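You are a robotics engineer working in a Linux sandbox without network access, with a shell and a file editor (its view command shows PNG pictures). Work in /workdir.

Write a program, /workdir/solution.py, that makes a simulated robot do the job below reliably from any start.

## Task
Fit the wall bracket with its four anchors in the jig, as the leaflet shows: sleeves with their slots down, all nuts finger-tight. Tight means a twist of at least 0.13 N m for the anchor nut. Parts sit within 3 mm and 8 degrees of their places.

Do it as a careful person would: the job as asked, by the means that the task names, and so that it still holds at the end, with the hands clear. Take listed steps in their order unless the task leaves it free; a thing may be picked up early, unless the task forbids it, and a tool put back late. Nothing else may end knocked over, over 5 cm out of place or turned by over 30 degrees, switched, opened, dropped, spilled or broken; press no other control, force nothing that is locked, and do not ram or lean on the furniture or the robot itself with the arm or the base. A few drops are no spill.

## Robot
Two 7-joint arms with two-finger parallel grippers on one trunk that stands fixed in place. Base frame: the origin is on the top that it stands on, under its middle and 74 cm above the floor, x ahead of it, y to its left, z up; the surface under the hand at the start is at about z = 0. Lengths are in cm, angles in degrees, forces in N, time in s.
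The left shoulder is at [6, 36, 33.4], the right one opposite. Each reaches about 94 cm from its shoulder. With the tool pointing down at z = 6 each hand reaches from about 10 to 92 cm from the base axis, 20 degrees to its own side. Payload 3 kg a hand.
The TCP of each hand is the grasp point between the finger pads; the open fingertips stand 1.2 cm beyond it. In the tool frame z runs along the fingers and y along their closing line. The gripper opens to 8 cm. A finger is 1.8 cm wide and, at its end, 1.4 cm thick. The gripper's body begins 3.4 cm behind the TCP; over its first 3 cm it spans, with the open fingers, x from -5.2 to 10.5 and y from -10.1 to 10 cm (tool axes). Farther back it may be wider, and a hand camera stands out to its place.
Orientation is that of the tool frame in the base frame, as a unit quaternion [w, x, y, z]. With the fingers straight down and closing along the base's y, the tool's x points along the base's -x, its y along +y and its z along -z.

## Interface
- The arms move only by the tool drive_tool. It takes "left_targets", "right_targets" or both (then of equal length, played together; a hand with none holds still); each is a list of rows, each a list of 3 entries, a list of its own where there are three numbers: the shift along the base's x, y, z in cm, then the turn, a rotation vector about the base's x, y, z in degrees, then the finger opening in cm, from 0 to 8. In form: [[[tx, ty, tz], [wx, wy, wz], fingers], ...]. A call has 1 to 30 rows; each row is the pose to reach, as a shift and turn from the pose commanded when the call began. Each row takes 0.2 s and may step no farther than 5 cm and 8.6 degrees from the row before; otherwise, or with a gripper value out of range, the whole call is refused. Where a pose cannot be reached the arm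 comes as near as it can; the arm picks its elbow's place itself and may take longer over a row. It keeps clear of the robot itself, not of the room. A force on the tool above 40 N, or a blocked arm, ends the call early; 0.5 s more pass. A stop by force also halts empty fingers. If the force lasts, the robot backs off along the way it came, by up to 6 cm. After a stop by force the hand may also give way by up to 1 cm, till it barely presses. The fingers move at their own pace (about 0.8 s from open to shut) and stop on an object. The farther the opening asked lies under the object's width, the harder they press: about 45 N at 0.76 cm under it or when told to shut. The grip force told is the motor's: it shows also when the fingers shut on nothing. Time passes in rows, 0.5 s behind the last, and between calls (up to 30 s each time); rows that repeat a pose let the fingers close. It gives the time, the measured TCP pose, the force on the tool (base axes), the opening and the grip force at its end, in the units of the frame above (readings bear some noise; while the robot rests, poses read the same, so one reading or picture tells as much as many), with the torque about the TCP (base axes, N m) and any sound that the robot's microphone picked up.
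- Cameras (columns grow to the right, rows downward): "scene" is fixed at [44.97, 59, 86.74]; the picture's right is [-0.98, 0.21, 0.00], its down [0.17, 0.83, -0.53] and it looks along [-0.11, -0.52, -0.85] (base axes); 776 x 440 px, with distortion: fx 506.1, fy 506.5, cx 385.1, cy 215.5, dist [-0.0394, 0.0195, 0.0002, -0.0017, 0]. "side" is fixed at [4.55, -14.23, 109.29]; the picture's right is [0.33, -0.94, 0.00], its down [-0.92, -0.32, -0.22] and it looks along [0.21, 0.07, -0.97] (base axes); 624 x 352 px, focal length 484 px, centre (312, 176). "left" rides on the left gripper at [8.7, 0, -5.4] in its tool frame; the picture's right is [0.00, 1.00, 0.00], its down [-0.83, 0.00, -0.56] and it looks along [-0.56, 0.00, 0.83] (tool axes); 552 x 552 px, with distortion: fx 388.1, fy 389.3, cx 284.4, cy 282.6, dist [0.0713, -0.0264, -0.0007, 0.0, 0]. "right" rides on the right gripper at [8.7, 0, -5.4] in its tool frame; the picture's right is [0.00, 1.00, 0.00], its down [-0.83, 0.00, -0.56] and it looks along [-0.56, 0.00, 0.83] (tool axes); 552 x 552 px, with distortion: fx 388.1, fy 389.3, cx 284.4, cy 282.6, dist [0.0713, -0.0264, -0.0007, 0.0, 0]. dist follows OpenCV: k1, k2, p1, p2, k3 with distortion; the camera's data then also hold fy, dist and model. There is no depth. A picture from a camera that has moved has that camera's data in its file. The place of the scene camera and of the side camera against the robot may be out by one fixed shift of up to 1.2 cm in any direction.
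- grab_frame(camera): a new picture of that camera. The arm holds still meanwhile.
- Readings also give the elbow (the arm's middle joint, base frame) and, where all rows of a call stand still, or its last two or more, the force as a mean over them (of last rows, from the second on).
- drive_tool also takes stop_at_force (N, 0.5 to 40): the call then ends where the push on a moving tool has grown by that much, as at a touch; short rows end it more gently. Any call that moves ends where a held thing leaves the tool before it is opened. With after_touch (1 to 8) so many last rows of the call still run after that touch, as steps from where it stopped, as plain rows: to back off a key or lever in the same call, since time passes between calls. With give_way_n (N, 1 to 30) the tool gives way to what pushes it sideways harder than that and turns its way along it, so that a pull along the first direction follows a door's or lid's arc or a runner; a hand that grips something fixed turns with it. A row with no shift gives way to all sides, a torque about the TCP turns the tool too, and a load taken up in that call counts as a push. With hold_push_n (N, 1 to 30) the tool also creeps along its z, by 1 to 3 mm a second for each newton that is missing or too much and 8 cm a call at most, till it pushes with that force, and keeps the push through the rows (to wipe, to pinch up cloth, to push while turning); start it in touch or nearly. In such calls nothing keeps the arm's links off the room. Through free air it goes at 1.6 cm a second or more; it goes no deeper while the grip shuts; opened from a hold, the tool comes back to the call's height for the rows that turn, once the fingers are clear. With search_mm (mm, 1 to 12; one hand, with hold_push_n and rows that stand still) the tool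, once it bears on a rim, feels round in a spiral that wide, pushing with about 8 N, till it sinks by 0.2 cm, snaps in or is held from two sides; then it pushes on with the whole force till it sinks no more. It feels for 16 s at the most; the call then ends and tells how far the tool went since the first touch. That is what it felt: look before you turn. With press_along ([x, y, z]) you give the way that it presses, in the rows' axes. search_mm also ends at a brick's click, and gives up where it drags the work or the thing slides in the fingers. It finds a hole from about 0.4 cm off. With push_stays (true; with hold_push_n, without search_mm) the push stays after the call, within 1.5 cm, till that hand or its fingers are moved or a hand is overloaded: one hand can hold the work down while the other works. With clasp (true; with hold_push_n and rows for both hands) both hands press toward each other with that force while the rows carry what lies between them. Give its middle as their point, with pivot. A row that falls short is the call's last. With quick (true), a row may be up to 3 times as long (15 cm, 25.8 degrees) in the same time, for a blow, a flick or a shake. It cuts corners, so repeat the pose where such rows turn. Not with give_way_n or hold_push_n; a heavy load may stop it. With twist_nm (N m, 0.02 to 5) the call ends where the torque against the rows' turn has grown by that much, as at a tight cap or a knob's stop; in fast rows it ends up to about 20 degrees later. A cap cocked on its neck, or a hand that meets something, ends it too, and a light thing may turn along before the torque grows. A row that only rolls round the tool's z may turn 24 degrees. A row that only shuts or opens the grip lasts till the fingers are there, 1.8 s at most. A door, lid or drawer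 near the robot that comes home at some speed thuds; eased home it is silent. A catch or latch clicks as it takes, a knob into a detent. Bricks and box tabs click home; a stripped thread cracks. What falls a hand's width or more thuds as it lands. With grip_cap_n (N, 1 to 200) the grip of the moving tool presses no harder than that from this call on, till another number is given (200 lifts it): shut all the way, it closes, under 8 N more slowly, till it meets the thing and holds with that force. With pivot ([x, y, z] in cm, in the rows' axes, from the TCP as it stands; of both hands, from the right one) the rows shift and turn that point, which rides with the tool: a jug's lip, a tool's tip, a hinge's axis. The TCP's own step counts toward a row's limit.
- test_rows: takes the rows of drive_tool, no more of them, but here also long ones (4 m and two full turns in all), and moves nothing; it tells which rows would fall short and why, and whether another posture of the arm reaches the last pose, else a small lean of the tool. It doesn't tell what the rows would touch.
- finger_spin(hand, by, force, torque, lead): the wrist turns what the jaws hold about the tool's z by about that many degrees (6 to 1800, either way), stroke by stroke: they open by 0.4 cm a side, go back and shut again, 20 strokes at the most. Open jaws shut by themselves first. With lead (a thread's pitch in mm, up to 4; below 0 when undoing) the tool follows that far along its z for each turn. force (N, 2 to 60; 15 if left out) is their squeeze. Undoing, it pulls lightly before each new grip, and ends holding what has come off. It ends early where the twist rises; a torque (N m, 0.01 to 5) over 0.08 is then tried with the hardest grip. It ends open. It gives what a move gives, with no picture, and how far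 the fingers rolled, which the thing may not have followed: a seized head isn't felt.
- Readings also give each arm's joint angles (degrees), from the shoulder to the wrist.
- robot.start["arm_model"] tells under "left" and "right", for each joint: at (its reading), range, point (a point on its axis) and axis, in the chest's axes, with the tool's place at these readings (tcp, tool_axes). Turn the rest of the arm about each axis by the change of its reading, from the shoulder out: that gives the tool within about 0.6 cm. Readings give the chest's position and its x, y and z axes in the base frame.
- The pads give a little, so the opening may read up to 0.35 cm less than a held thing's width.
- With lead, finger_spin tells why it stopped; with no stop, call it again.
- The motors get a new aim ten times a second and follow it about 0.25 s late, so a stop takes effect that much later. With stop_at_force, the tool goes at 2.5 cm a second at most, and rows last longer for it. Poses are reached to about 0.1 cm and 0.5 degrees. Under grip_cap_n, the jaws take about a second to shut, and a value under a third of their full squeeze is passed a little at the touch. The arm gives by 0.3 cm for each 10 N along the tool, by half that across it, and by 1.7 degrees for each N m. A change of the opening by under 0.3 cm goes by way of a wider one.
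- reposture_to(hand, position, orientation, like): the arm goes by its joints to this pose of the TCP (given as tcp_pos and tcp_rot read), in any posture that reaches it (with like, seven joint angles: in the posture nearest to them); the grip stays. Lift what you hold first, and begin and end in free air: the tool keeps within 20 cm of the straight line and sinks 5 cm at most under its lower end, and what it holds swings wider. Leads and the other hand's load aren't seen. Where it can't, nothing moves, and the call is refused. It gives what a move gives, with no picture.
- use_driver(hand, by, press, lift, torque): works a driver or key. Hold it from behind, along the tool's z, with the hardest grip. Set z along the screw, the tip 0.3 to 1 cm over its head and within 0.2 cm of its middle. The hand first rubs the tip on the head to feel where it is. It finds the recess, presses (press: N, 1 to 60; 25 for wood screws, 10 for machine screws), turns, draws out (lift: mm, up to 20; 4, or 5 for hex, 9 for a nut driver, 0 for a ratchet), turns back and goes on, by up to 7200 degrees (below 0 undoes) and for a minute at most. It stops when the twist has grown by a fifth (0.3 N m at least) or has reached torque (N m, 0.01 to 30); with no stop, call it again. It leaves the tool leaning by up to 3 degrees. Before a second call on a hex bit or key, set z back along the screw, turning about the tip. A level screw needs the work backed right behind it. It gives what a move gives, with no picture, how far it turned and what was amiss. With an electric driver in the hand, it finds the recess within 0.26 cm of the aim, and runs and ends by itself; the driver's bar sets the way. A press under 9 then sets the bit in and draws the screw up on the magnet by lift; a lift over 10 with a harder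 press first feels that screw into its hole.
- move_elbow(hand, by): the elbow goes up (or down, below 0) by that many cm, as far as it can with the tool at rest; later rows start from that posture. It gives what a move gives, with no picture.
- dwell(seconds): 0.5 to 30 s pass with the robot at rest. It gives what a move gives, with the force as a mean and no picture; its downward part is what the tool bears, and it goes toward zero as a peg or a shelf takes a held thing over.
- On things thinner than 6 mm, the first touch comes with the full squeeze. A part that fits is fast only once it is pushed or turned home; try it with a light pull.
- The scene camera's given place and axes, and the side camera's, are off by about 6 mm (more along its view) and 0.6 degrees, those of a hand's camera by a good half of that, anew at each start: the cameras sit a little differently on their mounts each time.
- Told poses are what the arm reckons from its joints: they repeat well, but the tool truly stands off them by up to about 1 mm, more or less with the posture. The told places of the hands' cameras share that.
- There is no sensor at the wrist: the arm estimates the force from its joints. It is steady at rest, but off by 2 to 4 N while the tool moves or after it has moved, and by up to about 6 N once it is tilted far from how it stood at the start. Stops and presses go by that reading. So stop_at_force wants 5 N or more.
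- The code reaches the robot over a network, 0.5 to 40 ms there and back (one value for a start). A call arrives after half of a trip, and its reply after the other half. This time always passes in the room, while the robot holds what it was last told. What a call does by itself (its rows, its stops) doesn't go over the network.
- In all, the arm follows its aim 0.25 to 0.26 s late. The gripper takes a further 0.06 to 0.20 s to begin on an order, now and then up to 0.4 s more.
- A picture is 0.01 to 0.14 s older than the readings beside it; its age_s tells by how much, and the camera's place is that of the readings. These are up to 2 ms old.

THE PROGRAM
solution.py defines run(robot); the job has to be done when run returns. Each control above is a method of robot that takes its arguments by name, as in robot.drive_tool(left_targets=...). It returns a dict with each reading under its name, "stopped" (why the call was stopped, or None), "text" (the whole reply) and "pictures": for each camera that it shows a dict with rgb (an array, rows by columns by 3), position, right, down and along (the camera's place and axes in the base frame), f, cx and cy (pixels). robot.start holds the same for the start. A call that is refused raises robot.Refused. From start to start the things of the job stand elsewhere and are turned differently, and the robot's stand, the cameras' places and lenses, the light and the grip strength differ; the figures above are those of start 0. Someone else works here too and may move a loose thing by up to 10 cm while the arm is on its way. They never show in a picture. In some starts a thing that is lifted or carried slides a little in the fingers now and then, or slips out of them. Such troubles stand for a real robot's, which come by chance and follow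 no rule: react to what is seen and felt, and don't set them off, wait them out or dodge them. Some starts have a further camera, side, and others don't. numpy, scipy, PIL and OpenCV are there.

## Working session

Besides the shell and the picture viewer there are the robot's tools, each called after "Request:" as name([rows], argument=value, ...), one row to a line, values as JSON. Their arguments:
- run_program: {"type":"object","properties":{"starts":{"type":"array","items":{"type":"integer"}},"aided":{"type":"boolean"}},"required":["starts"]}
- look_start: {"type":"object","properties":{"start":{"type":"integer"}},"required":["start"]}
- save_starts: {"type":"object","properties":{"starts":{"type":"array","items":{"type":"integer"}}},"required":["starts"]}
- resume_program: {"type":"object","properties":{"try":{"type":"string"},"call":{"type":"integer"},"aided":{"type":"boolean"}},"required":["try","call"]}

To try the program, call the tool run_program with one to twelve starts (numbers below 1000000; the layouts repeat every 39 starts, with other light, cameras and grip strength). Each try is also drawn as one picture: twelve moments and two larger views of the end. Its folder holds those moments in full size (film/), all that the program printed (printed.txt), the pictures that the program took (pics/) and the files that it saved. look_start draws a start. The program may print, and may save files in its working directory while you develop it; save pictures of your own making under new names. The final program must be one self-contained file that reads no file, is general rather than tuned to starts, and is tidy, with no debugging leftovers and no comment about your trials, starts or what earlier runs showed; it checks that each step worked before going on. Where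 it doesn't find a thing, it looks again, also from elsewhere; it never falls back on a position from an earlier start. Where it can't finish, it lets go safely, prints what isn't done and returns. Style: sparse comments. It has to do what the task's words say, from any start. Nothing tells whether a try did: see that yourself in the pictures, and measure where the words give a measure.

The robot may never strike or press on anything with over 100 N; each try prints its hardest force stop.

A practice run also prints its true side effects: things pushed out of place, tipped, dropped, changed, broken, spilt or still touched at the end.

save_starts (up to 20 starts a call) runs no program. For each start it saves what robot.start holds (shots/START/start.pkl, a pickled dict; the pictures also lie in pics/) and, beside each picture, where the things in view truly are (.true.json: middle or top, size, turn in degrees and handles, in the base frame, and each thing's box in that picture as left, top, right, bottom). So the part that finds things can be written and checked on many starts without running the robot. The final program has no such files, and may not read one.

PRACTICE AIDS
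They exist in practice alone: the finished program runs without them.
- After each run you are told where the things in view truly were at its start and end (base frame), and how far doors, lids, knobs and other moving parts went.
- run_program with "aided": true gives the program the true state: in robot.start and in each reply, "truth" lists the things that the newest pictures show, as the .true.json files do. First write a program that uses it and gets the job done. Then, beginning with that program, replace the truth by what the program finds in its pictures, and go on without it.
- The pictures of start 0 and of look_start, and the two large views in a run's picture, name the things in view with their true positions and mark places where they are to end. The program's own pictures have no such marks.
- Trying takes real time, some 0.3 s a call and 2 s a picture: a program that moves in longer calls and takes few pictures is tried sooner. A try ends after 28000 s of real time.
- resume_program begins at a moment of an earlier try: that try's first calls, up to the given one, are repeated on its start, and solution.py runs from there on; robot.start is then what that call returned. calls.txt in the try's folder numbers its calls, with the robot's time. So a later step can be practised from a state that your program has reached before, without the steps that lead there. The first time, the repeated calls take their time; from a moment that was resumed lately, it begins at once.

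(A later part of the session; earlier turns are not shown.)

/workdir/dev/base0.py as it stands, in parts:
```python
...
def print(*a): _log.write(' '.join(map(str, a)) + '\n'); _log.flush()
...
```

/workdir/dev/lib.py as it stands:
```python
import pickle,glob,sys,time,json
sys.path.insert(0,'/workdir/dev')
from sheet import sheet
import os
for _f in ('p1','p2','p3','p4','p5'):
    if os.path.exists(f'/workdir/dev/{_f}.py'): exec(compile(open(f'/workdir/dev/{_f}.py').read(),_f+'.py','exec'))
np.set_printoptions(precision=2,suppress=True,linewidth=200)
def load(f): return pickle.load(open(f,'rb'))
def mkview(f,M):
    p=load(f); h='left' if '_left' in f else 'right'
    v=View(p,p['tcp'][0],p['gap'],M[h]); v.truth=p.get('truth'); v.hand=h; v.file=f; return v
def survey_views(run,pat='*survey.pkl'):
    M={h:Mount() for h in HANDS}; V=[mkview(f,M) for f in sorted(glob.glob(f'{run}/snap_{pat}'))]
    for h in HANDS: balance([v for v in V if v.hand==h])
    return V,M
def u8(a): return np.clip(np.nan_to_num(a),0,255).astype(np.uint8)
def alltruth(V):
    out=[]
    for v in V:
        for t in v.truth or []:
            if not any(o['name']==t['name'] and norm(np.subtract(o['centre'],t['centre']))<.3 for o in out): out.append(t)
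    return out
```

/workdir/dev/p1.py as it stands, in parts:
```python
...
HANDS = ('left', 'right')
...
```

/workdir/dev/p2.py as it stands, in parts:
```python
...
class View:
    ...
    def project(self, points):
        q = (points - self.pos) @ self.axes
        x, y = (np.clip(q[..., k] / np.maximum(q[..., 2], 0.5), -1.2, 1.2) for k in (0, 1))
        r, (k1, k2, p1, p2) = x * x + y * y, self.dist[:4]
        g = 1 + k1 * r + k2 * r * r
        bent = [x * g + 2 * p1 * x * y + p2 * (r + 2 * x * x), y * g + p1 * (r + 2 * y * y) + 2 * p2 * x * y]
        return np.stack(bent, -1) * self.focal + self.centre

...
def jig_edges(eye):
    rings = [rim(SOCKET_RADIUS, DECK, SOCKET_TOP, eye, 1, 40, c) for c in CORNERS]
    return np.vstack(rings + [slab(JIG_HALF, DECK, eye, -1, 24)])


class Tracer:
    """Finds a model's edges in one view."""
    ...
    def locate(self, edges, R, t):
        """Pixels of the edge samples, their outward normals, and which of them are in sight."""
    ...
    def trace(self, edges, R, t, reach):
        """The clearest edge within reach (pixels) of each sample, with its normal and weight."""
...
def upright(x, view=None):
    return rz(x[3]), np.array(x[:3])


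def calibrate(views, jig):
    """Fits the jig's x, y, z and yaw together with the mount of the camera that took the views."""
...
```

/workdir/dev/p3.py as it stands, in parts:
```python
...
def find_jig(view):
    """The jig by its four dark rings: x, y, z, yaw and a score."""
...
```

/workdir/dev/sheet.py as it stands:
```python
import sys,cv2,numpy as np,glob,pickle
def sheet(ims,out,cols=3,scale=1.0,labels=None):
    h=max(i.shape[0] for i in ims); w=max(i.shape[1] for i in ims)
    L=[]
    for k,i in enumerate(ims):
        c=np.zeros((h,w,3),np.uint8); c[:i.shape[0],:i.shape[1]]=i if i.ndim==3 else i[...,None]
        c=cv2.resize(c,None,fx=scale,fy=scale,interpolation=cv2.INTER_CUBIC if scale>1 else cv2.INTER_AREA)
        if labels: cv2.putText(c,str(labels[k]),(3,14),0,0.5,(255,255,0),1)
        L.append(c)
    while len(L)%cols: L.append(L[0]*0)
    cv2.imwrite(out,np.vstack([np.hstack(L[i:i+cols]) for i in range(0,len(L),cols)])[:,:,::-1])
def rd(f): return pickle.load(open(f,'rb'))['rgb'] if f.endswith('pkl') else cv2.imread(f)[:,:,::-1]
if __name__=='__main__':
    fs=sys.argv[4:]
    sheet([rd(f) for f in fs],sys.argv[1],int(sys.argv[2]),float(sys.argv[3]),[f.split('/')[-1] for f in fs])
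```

View /tmp/a.png

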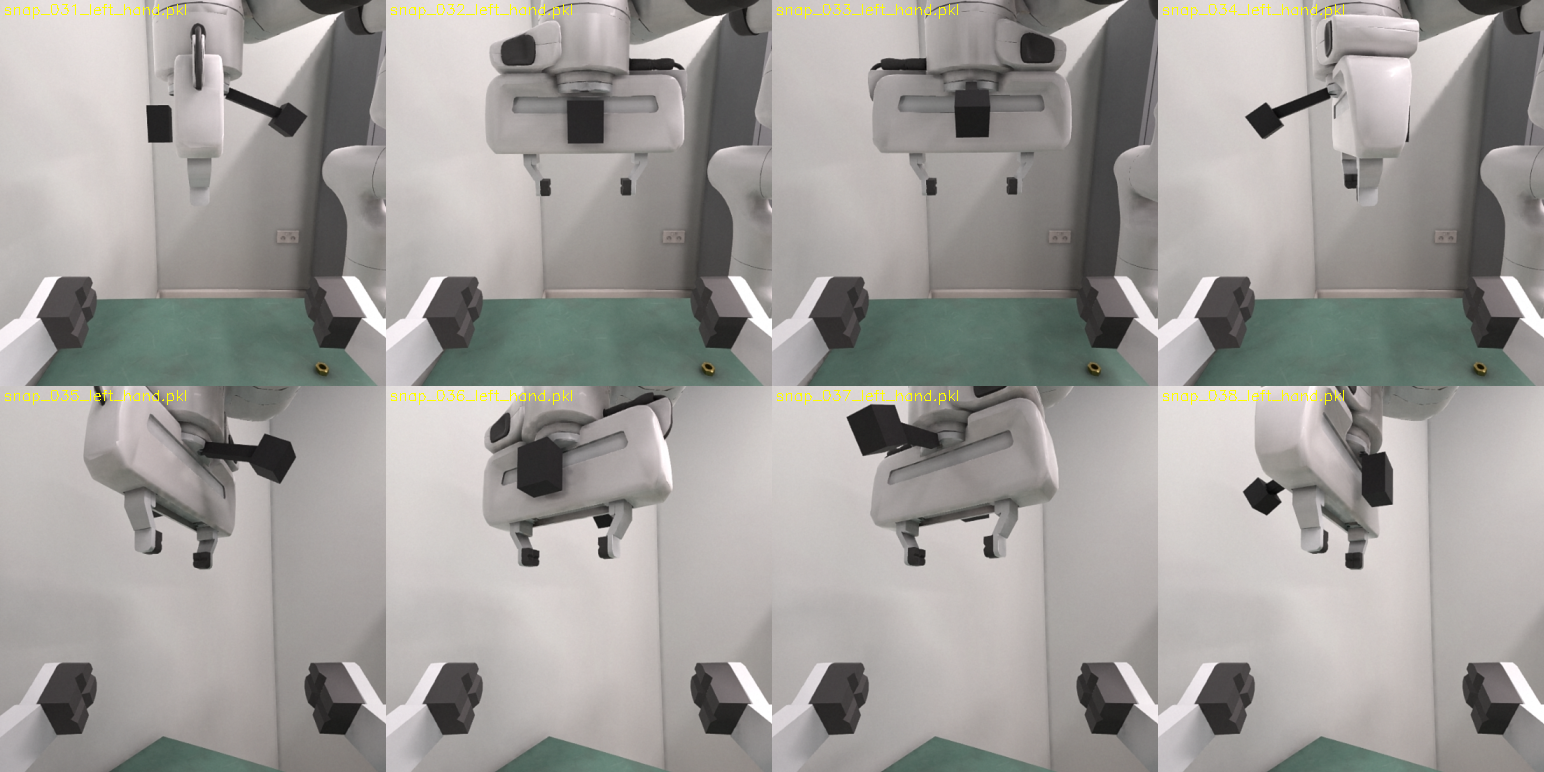

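```bash
cd /workdir/dev; cat > t.py <<'E'
from lib import *
import lib
out={}; C=[]
for run in sorted(glob.glob('../runs/009_*')):
    V,M=survey_views(run); jig=find_jig(mkview(glob.glob(run+'/*first.pkl')[0],M)); s=f'{run[-3:]} {jig[1]:.2f}'; jig=jig[0]
    true=np.array([32,round((jig[1]-8)/10)*10+8,0,0])
    for h in HANDS:
        W=[mkview(f,M) for f in sorted(glob.glob(f'{run}/*{h}_cal.pkl'))]
        j5,_=calibrate(W[:5],jig); o5=M[h].offset.copy(); t=time.time(); j,sc=calibrate(W,j5); C.append((W,j))
        s+=f' | {j-true} {sc:.2f} {M[h].offset} d5 {abs(o5-M[h].offset)[:3].max():.2f} {abs(o5-M[h].offset)[3:].max():.2f}'
    out[run]=(j,{h:M[h].offset for h in HANDS}); print(s)
pickle.dump(out,open('/tmp/cal009.pkl','wb'))
# residual per edge class
E=[]
for W,j in C:
  for v in W:
    T=Tracer(v); R,t=upright(j); eye=(v.pos-t)@R; e=jig_edges(eye); f,n,w=T.trace(e,R,t,2.5); px=T.locate(e,R,t)[0]
    k=((v.project((e[:,:3]+.01*e[:,6:9])@R.T+t)-px)*n).sum(1)*100; d=((f-px)*n).sum(1)/k
    cl=np.where(e[:,9]>0,np.where(e[:,2]>2,0,1),np.where(abs(e[:,6])>.5,2,3)); E.append(np.c_[cl,d,w,(d*k)])
E=np.vstack(E); E=E[E[:,2]>.5]
for c,nm in enumerate(('ring top','ring foot','long side','short side')): d=E[E[:,0]==c]; print(nm,len(d),'%.3f'%np.median(d[:,1]),'mad px %.2f'%np.median(abs(d[:,3])))
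E
python3 t.py
```

```text
110 0.70 | [ 0.08 -0.   -0.12 -0.49] 0.80 [ 0.14 -0.08 -0.29  0.18 -0.25  0.69] d5 0.17 0.51 | [ 0.04 -0.   -0.   -0.11] 0.83 [ 0.43 -0.09  0.29 -0.12 -0.33  0.17] d5 0.11 0.27
111 0.69 | [ 0.02 -0.03 -0.01  0.07] 0.77 [-0.2  -0.05  0.8   0.19 -0.02 -0.05] d5 0.06 0.17 | [ 0.02 -0.02  0.05 -0.23] 0.80 [ 0.06  0.31  1.12 -0.24  0.17  0.49] d5 0.12 0.24
114 0.68 | [ 0.03  0.02 -0.03  0.2 ] 0.79 [ 0.22 -0.29  1.01 -0.02  0.14 -0.23] d5 0.03 0.13 | [-0.05 -0.08 -0.01 -0.32] 0.76 [ 0.32 -0.04 -0.16 -0.36 -0.4  -0.49] d5 0.04 0.19
115 0.69 | [-0.    0.03 -0.02  0.18] 0.81 [-0.04  0.06  0.21  0.02  0.27 -0.19] d5 0.03 0.18 | [ 0.   -0.02  0.02 -0.02] 0.83 [-0.11 -0.21 -0.71 -0.19  0.14 -0.3 ] d5 0.06 0.30
t81 0.70 | [ 0.01  0.02 -0.03  0.23] 0.82 [-0.05 -0.    0.1  -0.15  0.07 -0.11] d5 0.04 0.15 | [0.03 0.01 0.06 0.03] 0.80 [-0.19 -0.36 -0.23 -0.07  0.14 -0.26] d5 0.08 0.31
t82 0.70 | [ 0.05 -0.01  0.01 -0.02] 0.83 [-0.11  0.2   0.39 -0.11 -0.13  0.33] d5 0.10 0.29 | [-0.04  0.06  0.04  0.1 ] 0.83 [ 0.   -0.25 -0.15 -0.08 -0.09 -0.4 ] d5 0.08 0.27
t88 0.66 | [-0.04  0.01  0.01 -0.05] 0.78 [ 0.12 -0.16 -0.07 -0.49  0.12  0.21] d5 0.07 0.16 | [ 0.01 -0.04 -0.    0.11] 0.77 [-0.34 -0.19  0.43 -0.46  0.07 -0.22] d5 0.05 0.27
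t92 0.70 | [-0.01  0.06 -0.01  0.1 ] 0.82 [-0.17 -0.16 -0.13 -0.38 -0.14  0.13] d5 0.05 0.15 | [ 0.02  0.01  0.03 -0.15] 0.82 [ 0.01 -0.01 -0.13 -0.2  -0.13  0.12] d5 0.07 0.12
t97 0.63 | [ 0.03 -0.04  0.04 -0.07] 0.77 [-0.28 -0.49  0.5  -0.03  0.1   0.15] d5 0.09 0.18 | [ 0.05 -0.06 -0.01 -0.16] 0.77 [ 0.21  0.31 -0.3   0.09  0.23 -0.04] d5 0.06 0.14
t98 0.70 | [ 0.03 -0.09 -0.03  0.19] 0.81 [ 0.1  -0.31  0.44 -0.67 -0.01 -0.45] d5 0.05 0.31 | [-0.01  0.01  0.02  0.2 ] 0.83 [-0.08  0.05  0.99  0.26 -0.02  0.09] d5 0.12 0.26
ring top 14380 0.002 mad px 0.18
ring foot 8978 0.003 mad px 0.28
long side 5948 0.017 mad px 0.32
short side 6396 0.005 mad px 0.28
```

```bash
cd /workdir/dev; ls -la; cat p1.py
```

```text
total 96
drwxr-xr-x 2 agent agent  4096 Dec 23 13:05 .
drwxr-xr-x 7 agent agent  4096 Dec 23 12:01 ..
-rw-r--r-- 1 agent agent  3334 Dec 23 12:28 base0.py
-rw-r--r-- 1 agent agent  1170 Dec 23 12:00 e1.py
-rw-r--r-- 1 agent agent  1625 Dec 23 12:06 e2.py
-rw-r--r-- 1 agent agent  2753 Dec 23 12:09 e3.py
-rw-r--r-- 1 agent agent  3942 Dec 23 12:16 e4.py
-rw-r--r-- 1 agent agent  2532 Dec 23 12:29 e5.py
-rw-r--r-- 1 agent agent  3016 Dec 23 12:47 e6.py
-rw-r--r-- 1 agent agent  4832 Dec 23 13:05 e7.py
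-rw-r--r-- 1 agent agent  1018 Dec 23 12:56 lib.py
-rw-r--r-- 1 agent agent  1528 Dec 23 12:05 m1.py
-rw-r--r-- 1 agent agent   586 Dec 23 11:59 mont.py
-rw-r--r-- 1 agent agent  3427 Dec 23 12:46 p1.py
-rw-r--r-- 1 agent agent 12964 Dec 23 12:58 p2.py
-rw-r--r-- 1 agent agent  2699 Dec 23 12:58 p3.py
-rw-r--r-- 1 agent agent   889 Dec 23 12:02 sheet.py
-rw-r--r-- 1 agent agent  1274 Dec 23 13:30 t.py
-rw-r--r-- 1 agent agent   755 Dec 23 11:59 truth.py
-rw-r--r-- 1 agent agent  2986 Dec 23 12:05 v0.py
"""Fits the wall bracket with its four anchors in the jig. Lengths in cm, angles in degrees."""
import itertools

import cv2
import numpy as np
from scipy.ndimage import distance_transform_edt, map_coordinates, maximum_filter
from scipy.optimize import least_squares
from scipy.spatial.transform import Rotation

HANDS = ('left', 'right')
EX, EY, UP = np.eye(3)


class Trouble(Exception):
    """A step did not work out."""


def turn(axis, angle):
    return Rotation.from_rotvec(np.multiply(axis, angle), degrees=True).as_matrix()


def rz(angle):
    return turn(UP, angle)


def rotvec(R):
    return Rotation.from_matrix(R).as_rotvec(degrees=True)


def tool(yaw, pitch=0.0):
    """Fingers down; a positive pitch leans them toward the camera's side."""
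    return rz(yaw) @ turn(EY, pitch) @ np.diag([-1.0, 1.0, -1.0])


def wrap(angle, period=360.0):
    return (angle + period / 2) % period - period / 2


def heading(v):
    return np.degrees(np.arctan2(v[..., 1], v[..., 0]))


def norm(v):
    return np.linalg.norm(v, axis=-1)


def unit(v):
    return v / np.maximum(norm(v), 1e-9)[..., None]


def at_height(p, z):
    return np.array([p[0], p[1], z], float)


class Kinematics:
    """One arm's forward and inverse kinematics, for many postures at once."""

    def __init__(self, model, origin, axes):
        self.at = np.array(model['at'], float)
        self.low, self.high = np.array(model['range'], float).T
        self.points = np.array(model['point']) @ axes + origin
        self.axes = unit(np.array(model['axis']) @ axes)
        self.tcp = np.array(model['tcp']) @ axes + origin
        self.rot = Rotation.from_matrix((np.array(model['tool_axes']) @ axes).T).as_matrix()
        self.skew = np.array([np.cross(np.eye(3), a) for a in self.axes])
        self.base = self.points[0]

    def forward(self, q):
        """Tool position and rotation, and each joint's point and axis."""
        d = np.radians(np.atleast_2d(q) - self.at)
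        R, t = np.tile(np.eye(3), (len(d), 1, 1)), np.zeros((len(d), 3))
        points, axes = [], []
        for j, K in enumerate(self.skew):
            points.append(R @ self.points[j] + t)
            axes.append(R @ self.axes[j])
            R = R @ (np.eye(3) + np.sin(d[:, j, None, None]) * K + (1 - np.cos(d[:, j, None, None])) * (K @ K))
            t = points[-1] - R @ self.points[j]
        return R @ self.tcp + t, R @ self.rot, np.stack(points, 1), np.stack(axes, 1)

    def solve(self, p, R, seed, rounds=14, margin=3.0):
        """Postures near the seeds that reach the poses, and whether they do."""
        q = np.array(np.broadcast_to(seed, (len(p), 7)), float)
        low, high = self.low + margin, self.high - margin
        free = np.ones(q.shape)
        for k in range(rounds + 1):
            pos, rot, points, axes = self.forward(q)
            miss = np.c_[(p - pos) / 25, np.radians(rotvec(R @ rot.transpose(0, 2, 1)))]
            if k == rounds or norm(miss).max() < 2e-4:
                return q, norm(miss) < 4e-3
            J = np.concatenate([np.cross(axes, pos[:, None] - points) / 25, axes], 2) * free[..., None]
            step = np.degrees(J @ np.linalg.solve(J.transpose(0, 2, 1) @ J + 1e-3 * np.eye(6), miss[..., None]))[..., 0]
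            q += step * np.minimum(1, 35 / np.abs(step).max(1, keepdims=True).clip(1e-9))
            free = np.where((q < low) | (q > high), 0.05, 1.0)
            q = q.clip(low, high)
```

```bash
cd /workdir/dev; cat p2.py; cat p3.py; cat lib.py
```

```text
CAMERA_AT = np.array([8.68, 0.0, -5.42])
CAMERA_AXES = np.array([[0, -0.8263, -0.5632], [1, 0, 0], [0, -0.5632, 0.8263]])
TABLE_COLOUR = np.array([88.0, 125.0, 114.0])


class Mount:
    """How a hand camera truly sits (shift and turn in its own axes), and its colour cast."""

    def __init__(self):
        self.offset = np.zeros(6)
        self.gain = np.ones(3, np.float32)


class View:
    """A picture of a hand camera with its geometry."""

    def __init__(self, picture, tcp, gap, mount):
        self.rgb, self.tcp, self.gap, self.mount = picture['rgb'], tcp, gap, mount
        told = np.array([picture['right'], picture['down'], picture['along']]).T
        self.rot = Rotation.from_matrix(told @ CAMERA_AXES.T).as_matrix()
        self.focal = np.array([picture['f'], picture.get('fy', picture['f'])])
        self.centre = np.array([picture['cx'], picture['cy']])
        self.dist = np.array(picture.get('dist', np.zeros(5)), float)
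        self.size = np.array(self.rgb.shape[1::-1])
        self.update()

    def update(self):
        told = self.rot @ CAMERA_AXES
        self.pos = self.tcp + self.rot @ CAMERA_AT + told @ self.mount.offset[:3]
        self.axes = told @ turn(self.mount.offset[3:], 1)

    def project(self, points):
        q = (points - self.pos) @ self.axes
        x, y = (np.clip(q[..., k] / np.maximum(q[..., 2], 0.5), -1.2, 1.2) for k in (0, 1))
        r, (k1, k2, p1, p2) = x * x + y * y, self.dist[:4]
        g = 1 + k1 * r + k2 * r * r
        bent = [x * g + 2 * p1 * x * y + p2 * (r + 2 * x * x), y * g + p1 * (r + 2 * y * y) + 2 * p2 * x * y]
        return np.stack(bent, -1) * self.focal + self.centre

    def image(self):
        return self.rgb.astype(np.float32) * self.mount.gain

    def open_area(self, pad=0.45):
        """Mask of the pixels that the fingers leave free."""
        mask = np.ones(self.size[::-1], np.uint8)
        for side in (-1, 1):
            inner = self.gap / 2 - pad / 2
            for span in (((1.0 + pad, inner, 1.7 + pad), (-0.9, inner, 1.7 + pad)),
                         ((-0.4, inner + 0.8, 1.0 + pad), (-3.4, inner + 0.8, 2.4 + pad))):
                corners = [[x, side * (y0 + y), z] for z, y0, w in span for y in (0, w) for x in (-1.0, 1.0)]
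                pixels = self.project(self.tcp + np.array(corners) @ self.rot.T)
                cv2.fillConvexPoly(mask, cv2.convexHull(pixels.astype(np.int32)), 0)
        mask[[0, 1, -2, -1]] = mask[:, [0, 1, -2, -1]] = 0
        return mask

    def flatten(self, grid, z):
        """The picture as seen from above on the level z, and where it holds."""
        coarse = self.project(np.dstack([grid.coarse, np.full(grid.coarse.shape[:2], z)])).astype(np.float32)
        pixels = cv2.resize(coarse, None, fx=grid.STRIDE, fy=grid.STRIDE)[grid.crop]
        valid = cv2.remap(self.open_area(), pixels, None, cv2.INTER_NEAREST)
        return cv2.remap(self.image(), pixels, None, cv2.INTER_LINEAR), valid


class Grid:
    """A raster on the table: rows along x, columns along y."""
    STRIDE = 8

    def __init__(self, low, high, scale):
        self.low, self.scale = np.array(low, float), scale
        self.shape = tuple(np.ceil((np.array(high) - low) * scale).astype(int))
        n, k = self.STRIDE, [np.arange(-1, s // self.STRIDE + 2) for s in self.shape]
        self.coarse = self.place(np.dstack(np.meshgrid(*k, indexing='ij')) * n + (n - 1) / 2)
        self.crop = np.s_[n:n + self.shape[0], n:n + self.shape[1]]

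    def place(self, cell):
        return self.low + np.asarray(cell) / self.scale

    def cell(self, p):
        return (np.asarray(p)[..., :2] - self.low) * self.scale

    def read(self, raster, p):
        return map_coordinates(raster, np.moveaxis(self.cell(p), -1, 0), order=1)


def balance(views):
    """Sets a camera's colour gain by the table's green."""
    pixels = np.concatenate([v.rgb[:380:4, ::4].reshape(-1, 3) for v in views]).astype(np.float32) + 1
    green = (pixels[:, 1] + pixels[:, 2]) / 2 / pixels[:, 0]
    table = pixels[(green > np.percentile(green, 60)) & (green < np.percentile(green, 95))]
    views[0].mount.gain = (TABLE_COLOUR / np.median(table, 0)).astype(np.float32)


# Part sizes. A part's own z runs along its axis, from its lower end as it is fitted.
DECK = 1.2
JIG_HALF, SOCKET_RADIUS, SOCKET_TOP = np.array([6.1, 8.88]), 1.84, 2.2
CORNERS = np.array([[3.2, 5.2, 0], [3.2, -5.2, 0], [-3.2, 5.2, 0], [-3.2, -5.2, 0]])
PLATE_HALF, PLATE_TOP, LUG_TOP = np.array([4.8, 7.0]), 0.4, 4.6
LENGTH = {'bolt': 9.4, 'sleeve': 6.0, 'bracket': LUG_TOP, 'washer': 0.25, 'nut': 1.0}
RADIUS = {'bolt': 0.6, 'sleeve': 0.8, 'bracket': 1.65, 'washer': 1.3, 'nut': 0.95}
SEAT = {'bolt': DECK, 'sleeve': 2.8, 'bracket': 8.8, 'washer': 9.2, 'nut': 9.45}
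TIP = DECK + LENGTH['bolt']


def edge(points, along, outward, sign):
    """Edge samples; sign is 1 where the outer side is the brighter one, 0 where that is unknown."""
    n = len(points)
    return np.c_[points, np.broadcast_to(along, (n, 3)), np.broadcast_to(outward, (n, 3)), np.broadcast_to(sign, n)]


def line(a, b, outward, sign=0, n=8):
    a, b = np.array(a, float), np.array(b, float)
    return edge(a + np.outer((np.arange(n) + 0.5) / n, b - a), unit(b - a), outward, sign)


def around(n, start=0.0):
    angle = np.radians(start + np.arange(n) * 360 / n)
    return np.c_[np.cos(angle), np.sin(angle), np.zeros(n)]


def circle(radius, z, sign=0, n=32, centre=(0, 0, 0)):
    out = around(n)
    return edge(out * radius + at_height(centre, z), np.cross(UP, out), out, sign)


def faces(edges, eye, by=0.0):
    """Which edge samples lie on the side that is turned to the eye."""
    return (unit(eye - edges[:, :3]) * edges[:, 6:9]).sum(1) > by


def rim(radius, low, high, eye, sign=0, n=32, centre=(0, 0, 0)):
    """The two arcs that bound a cylinder as seen from above."""
    top, foot = circle(radius, high, sign, n, centre), circle(radius, low, sign, n, centre)
    return np.where(faces(top, eye)[:, None], foot, top)


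def flanks(radius, low, high, eye, n=12):
    far = max(norm(eye[:2]), 1e-6)
    if far < radius * 1.6:
        return np.zeros((0, 10))
    outs = [rz(heading(eye) + s * np.degrees(np.arccos(radius / far))) @ EX for s in (-1, 1)]
    return np.vstack([line(o * radius + low * UP, o * radius + high * UP, o, 0, n) for o in outs])


def slab(half, top, eye, sign, n):
    out = []
    for k, s in itertools.product((0, 1), (-1, 1)):
        normal, run = s * np.eye(3)[k], 0.92 * half[1 - k] * np.eye(3)[1 - k]
        near = normal @ eye > half[k]
        middle = normal * half[k] + UP * (0 if near else top)
        if not (near and sign < 0):
            out.append(line(middle - run, middle + run, normal, sign, n))
    return np.vstack(out)


def hexagon(low, high, eye, n=5):
    """The bounds of a hex prism whose flats face along its x."""
    out, normals = [], around(6)
    near = normals @ eye > 0.95
    for k, normal in enumerate(normals):
        middle, run = 0.95 * normal + UP * (low if near[k] else high), 0.47 * np.cross(UP, normal)
        out.append(line(middle - run, middle + run, normal, 0, n))
        if near[k] != near[k - 1]:
            corner = unit(normal + normals[k - 1])
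            out.append(line(1.09 * corner + low * UP, 1.09 * corner + high * UP, corner, 0, 3))
    return np.vstack(out)


def jig_edges(eye):
    rings = [rim(SOCKET_RADIUS, DECK, SOCKET_TOP, eye, 1, 40, c) for c in CORNERS]
    return np.vstack(rings + [slab(JIG_HALF, DECK, eye, -1, 24)])


class Tracer:
    """Finds a model's edges in one view."""

    def __init__(self, view, hidden=None):
        self.view, self.free = view, view.open_area()
        if hidden is not None:
            cv2.fillConvexPoly(self.free, cv2.convexHull(view.project(hidden).astype(np.int32)), 0)
        self.smooth = cv2.GaussianBlur(view.image(), (0, 0), 0.8)

    def locate(self, edges, R, t):
        """Pixels of the edge samples, their outward normals, and which of them are in sight."""
        points = edges[:, :3] @ R.T + t
        pixels = self.view.project(points)
        run = unit(self.view.project(points + 0.01 * edges[:, 3:6] @ R.T) - pixels)
        normals = run[:, ::-1] * [1, -1]
        outward = self.view.project(points + 0.01 * edges[:, 6:9] @ R.T) - pixels
        normals *= np.where((outward * normals).sum(1) < 0, -1, 1)[:, None]
        return pixels, normals, self.sample(self.free, pixels[:, None], cv2.INTER_NEAREST)[:, 0] > 0

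    @staticmethod
    def sample(raster, pixels, how=cv2.INTER_LINEAR):
        return cv2.remap(raster, pixels.astype(np.float32), None, how)

    def step(self, pixels, normals, signs):
        """The contrast across each edge, for pixels of shape (edges, trials, 2)."""
        half = 0.5 * normals[:, None]
        change = self.sample(self.smooth, pixels + half) - self.sample(self.smooth, pixels - half)
        return np.where(signs[:, None] == 0, norm(change) / 1.73, change.mean(2) * signs[:, None])

    def score(self, edges, R, t, shifts):
        """How well the picture bears the model out at each shift (summed), and the number of samples."""
        pixels, normals, seen = self.locate(edges, R, t)
        if seen.sum() < 4:
            return np.zeros(len(shifts)), 0
        edges, pixels, normals = edges[seen], pixels[seen], normals[seen]
        points = edges[:, :3] @ R.T + t
        slope = np.stack([self.view.project(points + 0.1 * axis) - pixels for axis in np.eye(3)], 1) * 10
        pixels = pixels[:, None] + shifts @ slope
        across = self.step(pixels, normals, edges[:, 9])
        along = self.step(pixels, normals[:, ::-1] * [1, -1], np.zeros(len(edges)))
        clean = np.maximum(across - 0.8 * along - 0.5, 0)
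        return (clean / (clean + 4)).sum(0), len(edges)

    def trace(self, edges, R, t, reach):
        """The clearest edge within reach (pixels) of each sample, with its normal and weight."""
        pixels, normals, seen = self.locate(edges, R, t)
        offsets = np.arange(-reach, reach + 0.01, 0.25)
        contrast = self.step(pixels[:, None] + offsets[:, None] * normals[:, None], normals, edges[:, 9])
        contrast = cv2.GaussianBlur(contrast.astype(np.float32), (7, 1), 1.5)
        before, here, after = contrast[:, :-2], contrast[:, 1:-1], contrast[:, 2:]
        peaks = np.where((here >= before) & (here > after), here * (1 - 0.6 * (offsets[1:-1] / reach) ** 2), 0)
        best = np.arange(len(edges)), peaks.argmax(1)
        a, b, c = before[best], here[best], after[best]
        offset = offsets[1:-1][best[1]] + 0.125 * (a - c) / np.minimum(a - 2 * b + c, -1e-6)
        strength = np.maximum(peaks[best] - 1.5, 0) * seen
        return pixels + offset.clip(-reach, reach)[:, None] * normals, normals, strength / (strength + 4)


def fit(tracers, model, place, guess, spread, reaches=(4, 2.5, 2), start=None):
    """Least squares of place(x, view) -> (R, t) on the traced edges; spread is each number's prior."""
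    guess, spread = np.array(guess, float), np.array(spread, float)
    x = guess if start is None else np.array(start, float)
    for reach in reaches:
        marks = []
        for tracer in tracers:
            R, t = place(x, tracer.view)
            edges = model((tracer.view.pos - t) @ R)
            marks.append((tracer.view, edges[:, :3], *tracer.trace(edges, R, t, reach)))
        scale = max(0.5, reach / 3)

        def misses(y):
            out = []
            for view, points, found, normals, weight in marks:
                R, t = place(guess + y * spread, view)
                miss = ((view.project(points @ R.T + t) - found) * normals).sum(1) / scale
                out.append(np.sign(miss) * np.sqrt(weight * np.log1p(miss ** 2)) * scale)
            return np.concatenate(out + [y])

        x = guess + least_squares(misses, (x - guess) / spread, method='lm', max_nfev=12 * len(x) + 12, xtol=1e-4).x * spread
    return x


def support(tracers, model, place, x, shifts=np.zeros((1, 3))):
    """The share of the model's outline that the pictures bear out, for each shift."""
    total, count, full = 0, 0, 0
    for tracer in tracers:
        R, t = place(x, tracer.view)
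        edges = model((tracer.view.pos - t) @ R)
        score, seen = tracer.score(edges, R, t, shifts)
        total, count, full = total + score, count + seen, max(full, len(edges))
    return total / max(count, 0.6 * full)


def upright(x, view=None):
    return rz(x[3]), np.array(x[:3])


def calibrate(views, jig):
    """Fits the jig's x, y, z and yaw together with the mount of the camera that took the views."""
    mount = views[0].mount

    def place(x, view):
        mount.offset = x[4:]
        view.update()
        return upright(x)

    tracers = [Tracer(v) for v in views]
    x = fit(tracers, jig_edges, place, np.r_[jig, np.zeros(6)], [2, 2, 0.05, 5] + [0.5] * 6, (14, 10, 7, 4, 2.5, 2),
            np.r_[jig, mount.offset])
    return x[:4], support(tracers, jig_edges, place, x)[0]


def brightness(image):
    return image.mean(-1)


def tints(image):
    """Yellowness and redness, free of the brightness."""
    r, g, b = np.moveaxis(image, -1, 0)
    total = r + g + b + 40
    return (r + g - 2 * b) / total, 2 * (r - g) / total


def mean_over(raster, kernel):
    return cv2.filter2D(raster, -1, (kernel / kernel.sum()).astype(np.float32), borderType=cv2.BORDER_REPLICATE)


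def band(grid, inner, outer, toward=None):
    """A ring kernel, or a quarter of it."""
    n = int(outer * grid.scale + 1.5)
    offsets = np.moveaxis(np.mgrid[-n:n + 1, -n:n + 1], 0, -1)
    r = norm(offsets)
    kernel = np.clip(r - inner * grid.scale + (0.5 if inner else 1), 0, 1) * np.clip(outer * grid.scale - r + 0.5, 0, 1)
    return kernel if toward is None else kernel * (np.abs(wrap(heading(offsets) - toward)) <= 45)


def oblong(grid, half, yaw, reach):
    n = int(reach * grid.scale + 1.5)
    local = np.moveaxis(np.mgrid[-n:n + 1, -n:n + 1], 0, -1) @ rz(yaw)[:2, :2]
    return np.clip(np.multiply(half, grid.scale) - np.abs(local) + 0.5, 0, 1).prod(-1)


def peaks(grid, raster, least, apart, most=12):
    top = (raster == maximum_filter(raster, int(2 * apart * grid.scale) | 1)) & (raster > least)
    cells = sorted(np.argwhere(top), key=lambda c: -raster[tuple(c)])[:most]
    return [(grid.place(c), float(raster[tuple(c)]), tuple(c)) for c in cells]


def mosaic(views, grid, z):
    """The median picture of the level z."""
    stack = np.array([np.where(valid[..., None] > 0, image, 999).astype(np.int16)
                      for image, valid in (v.flatten(grid, z) for v in views)])
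    stack.sort(0)
    count = (stack[..., 0] < 999).sum(0)
    middle = [np.take_along_axis(stack, k[None, ..., None], 0)[0] for k in (np.maximum(count - 1, 0) // 2, count // 2 % len(views))]
    return np.where(count[..., None] > 0, (middle[0] + middle[1]) / 2, 0).astype(np.float32)


def find_jig(view):
    """The jig by its four dark rings: x, y, z, yaw and a score."""
    grid = Grid([8, -45], [60, 50], 4)
    image, valid = view.flatten(grid, SOCKET_TOP - 0.3)
    light = np.log(brightness(image) + 10)
    outside = np.min([mean_over(light, band(grid, 2.2, 2.7, a)) for a in range(0, 360, 90)], 0)
    rings = np.clip(outside - mean_over(light, band(grid, 1.2, 1.7)), 0, 0.7) * cv2.erode(valid, np.ones((13, 13)))
    places = grid.place(np.moveaxis(np.indices(grid.shape), 0, -1))
    best = (None, 0)
    for yaw in range(-90, 90, 3):
        score = np.sort([grid.read(rings, places + (rz(yaw) @ c)[:2]) for c in CORNERS], 0)[:3].mean(0)
        if score.max() > best[1]:
            best = np.r_[places.reshape(-1, 2)[score.argmax()], 0, yaw], score.max()
    return best
import pickle,glob,sys,time,json
sys.path.insert(0,'/workdir/dev')
from sheet import sheet
import os
for _f in ('p1','p2','p3','p4','p5'):
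    if os.path.exists(f'/workdir/dev/{_f}.py'): exec(compile(open(f'/workdir/dev/{_f}.py').read(),_f+'.py','exec'))
np.set_printoptions(precision=2,suppress=True,linewidth=200)
def load(f): return pickle.load(open(f,'rb'))
def mkview(f,M):
    p=load(f); h='left' if '_left' in f else 'right'
    v=View(p,p['tcp'][0],p['gap'],M[h]); v.truth=p.get('truth'); v.hand=h; v.file=f; return v
def survey_views(run,pat='*survey.pkl'):
    M={h:Mount() for h in HANDS}; V=[mkview(f,M) for f in sorted(glob.glob(f'{run}/snap_{pat}'))]
    for h in HANDS: balance([v for v in V if v.hand==h])
    return V,M
def u8(a): return np.clip(np.nan_to_num(a),0,255).astype(np.uint8)
def alltruth(V):
    out=[]
    for v in V:
        for t in v.truth or []:
            if not any(o['name']==t['name'] and norm(np.subtract(o['centre'],t['centre']))<.3 for o in out): out.append(t)
    return out
```

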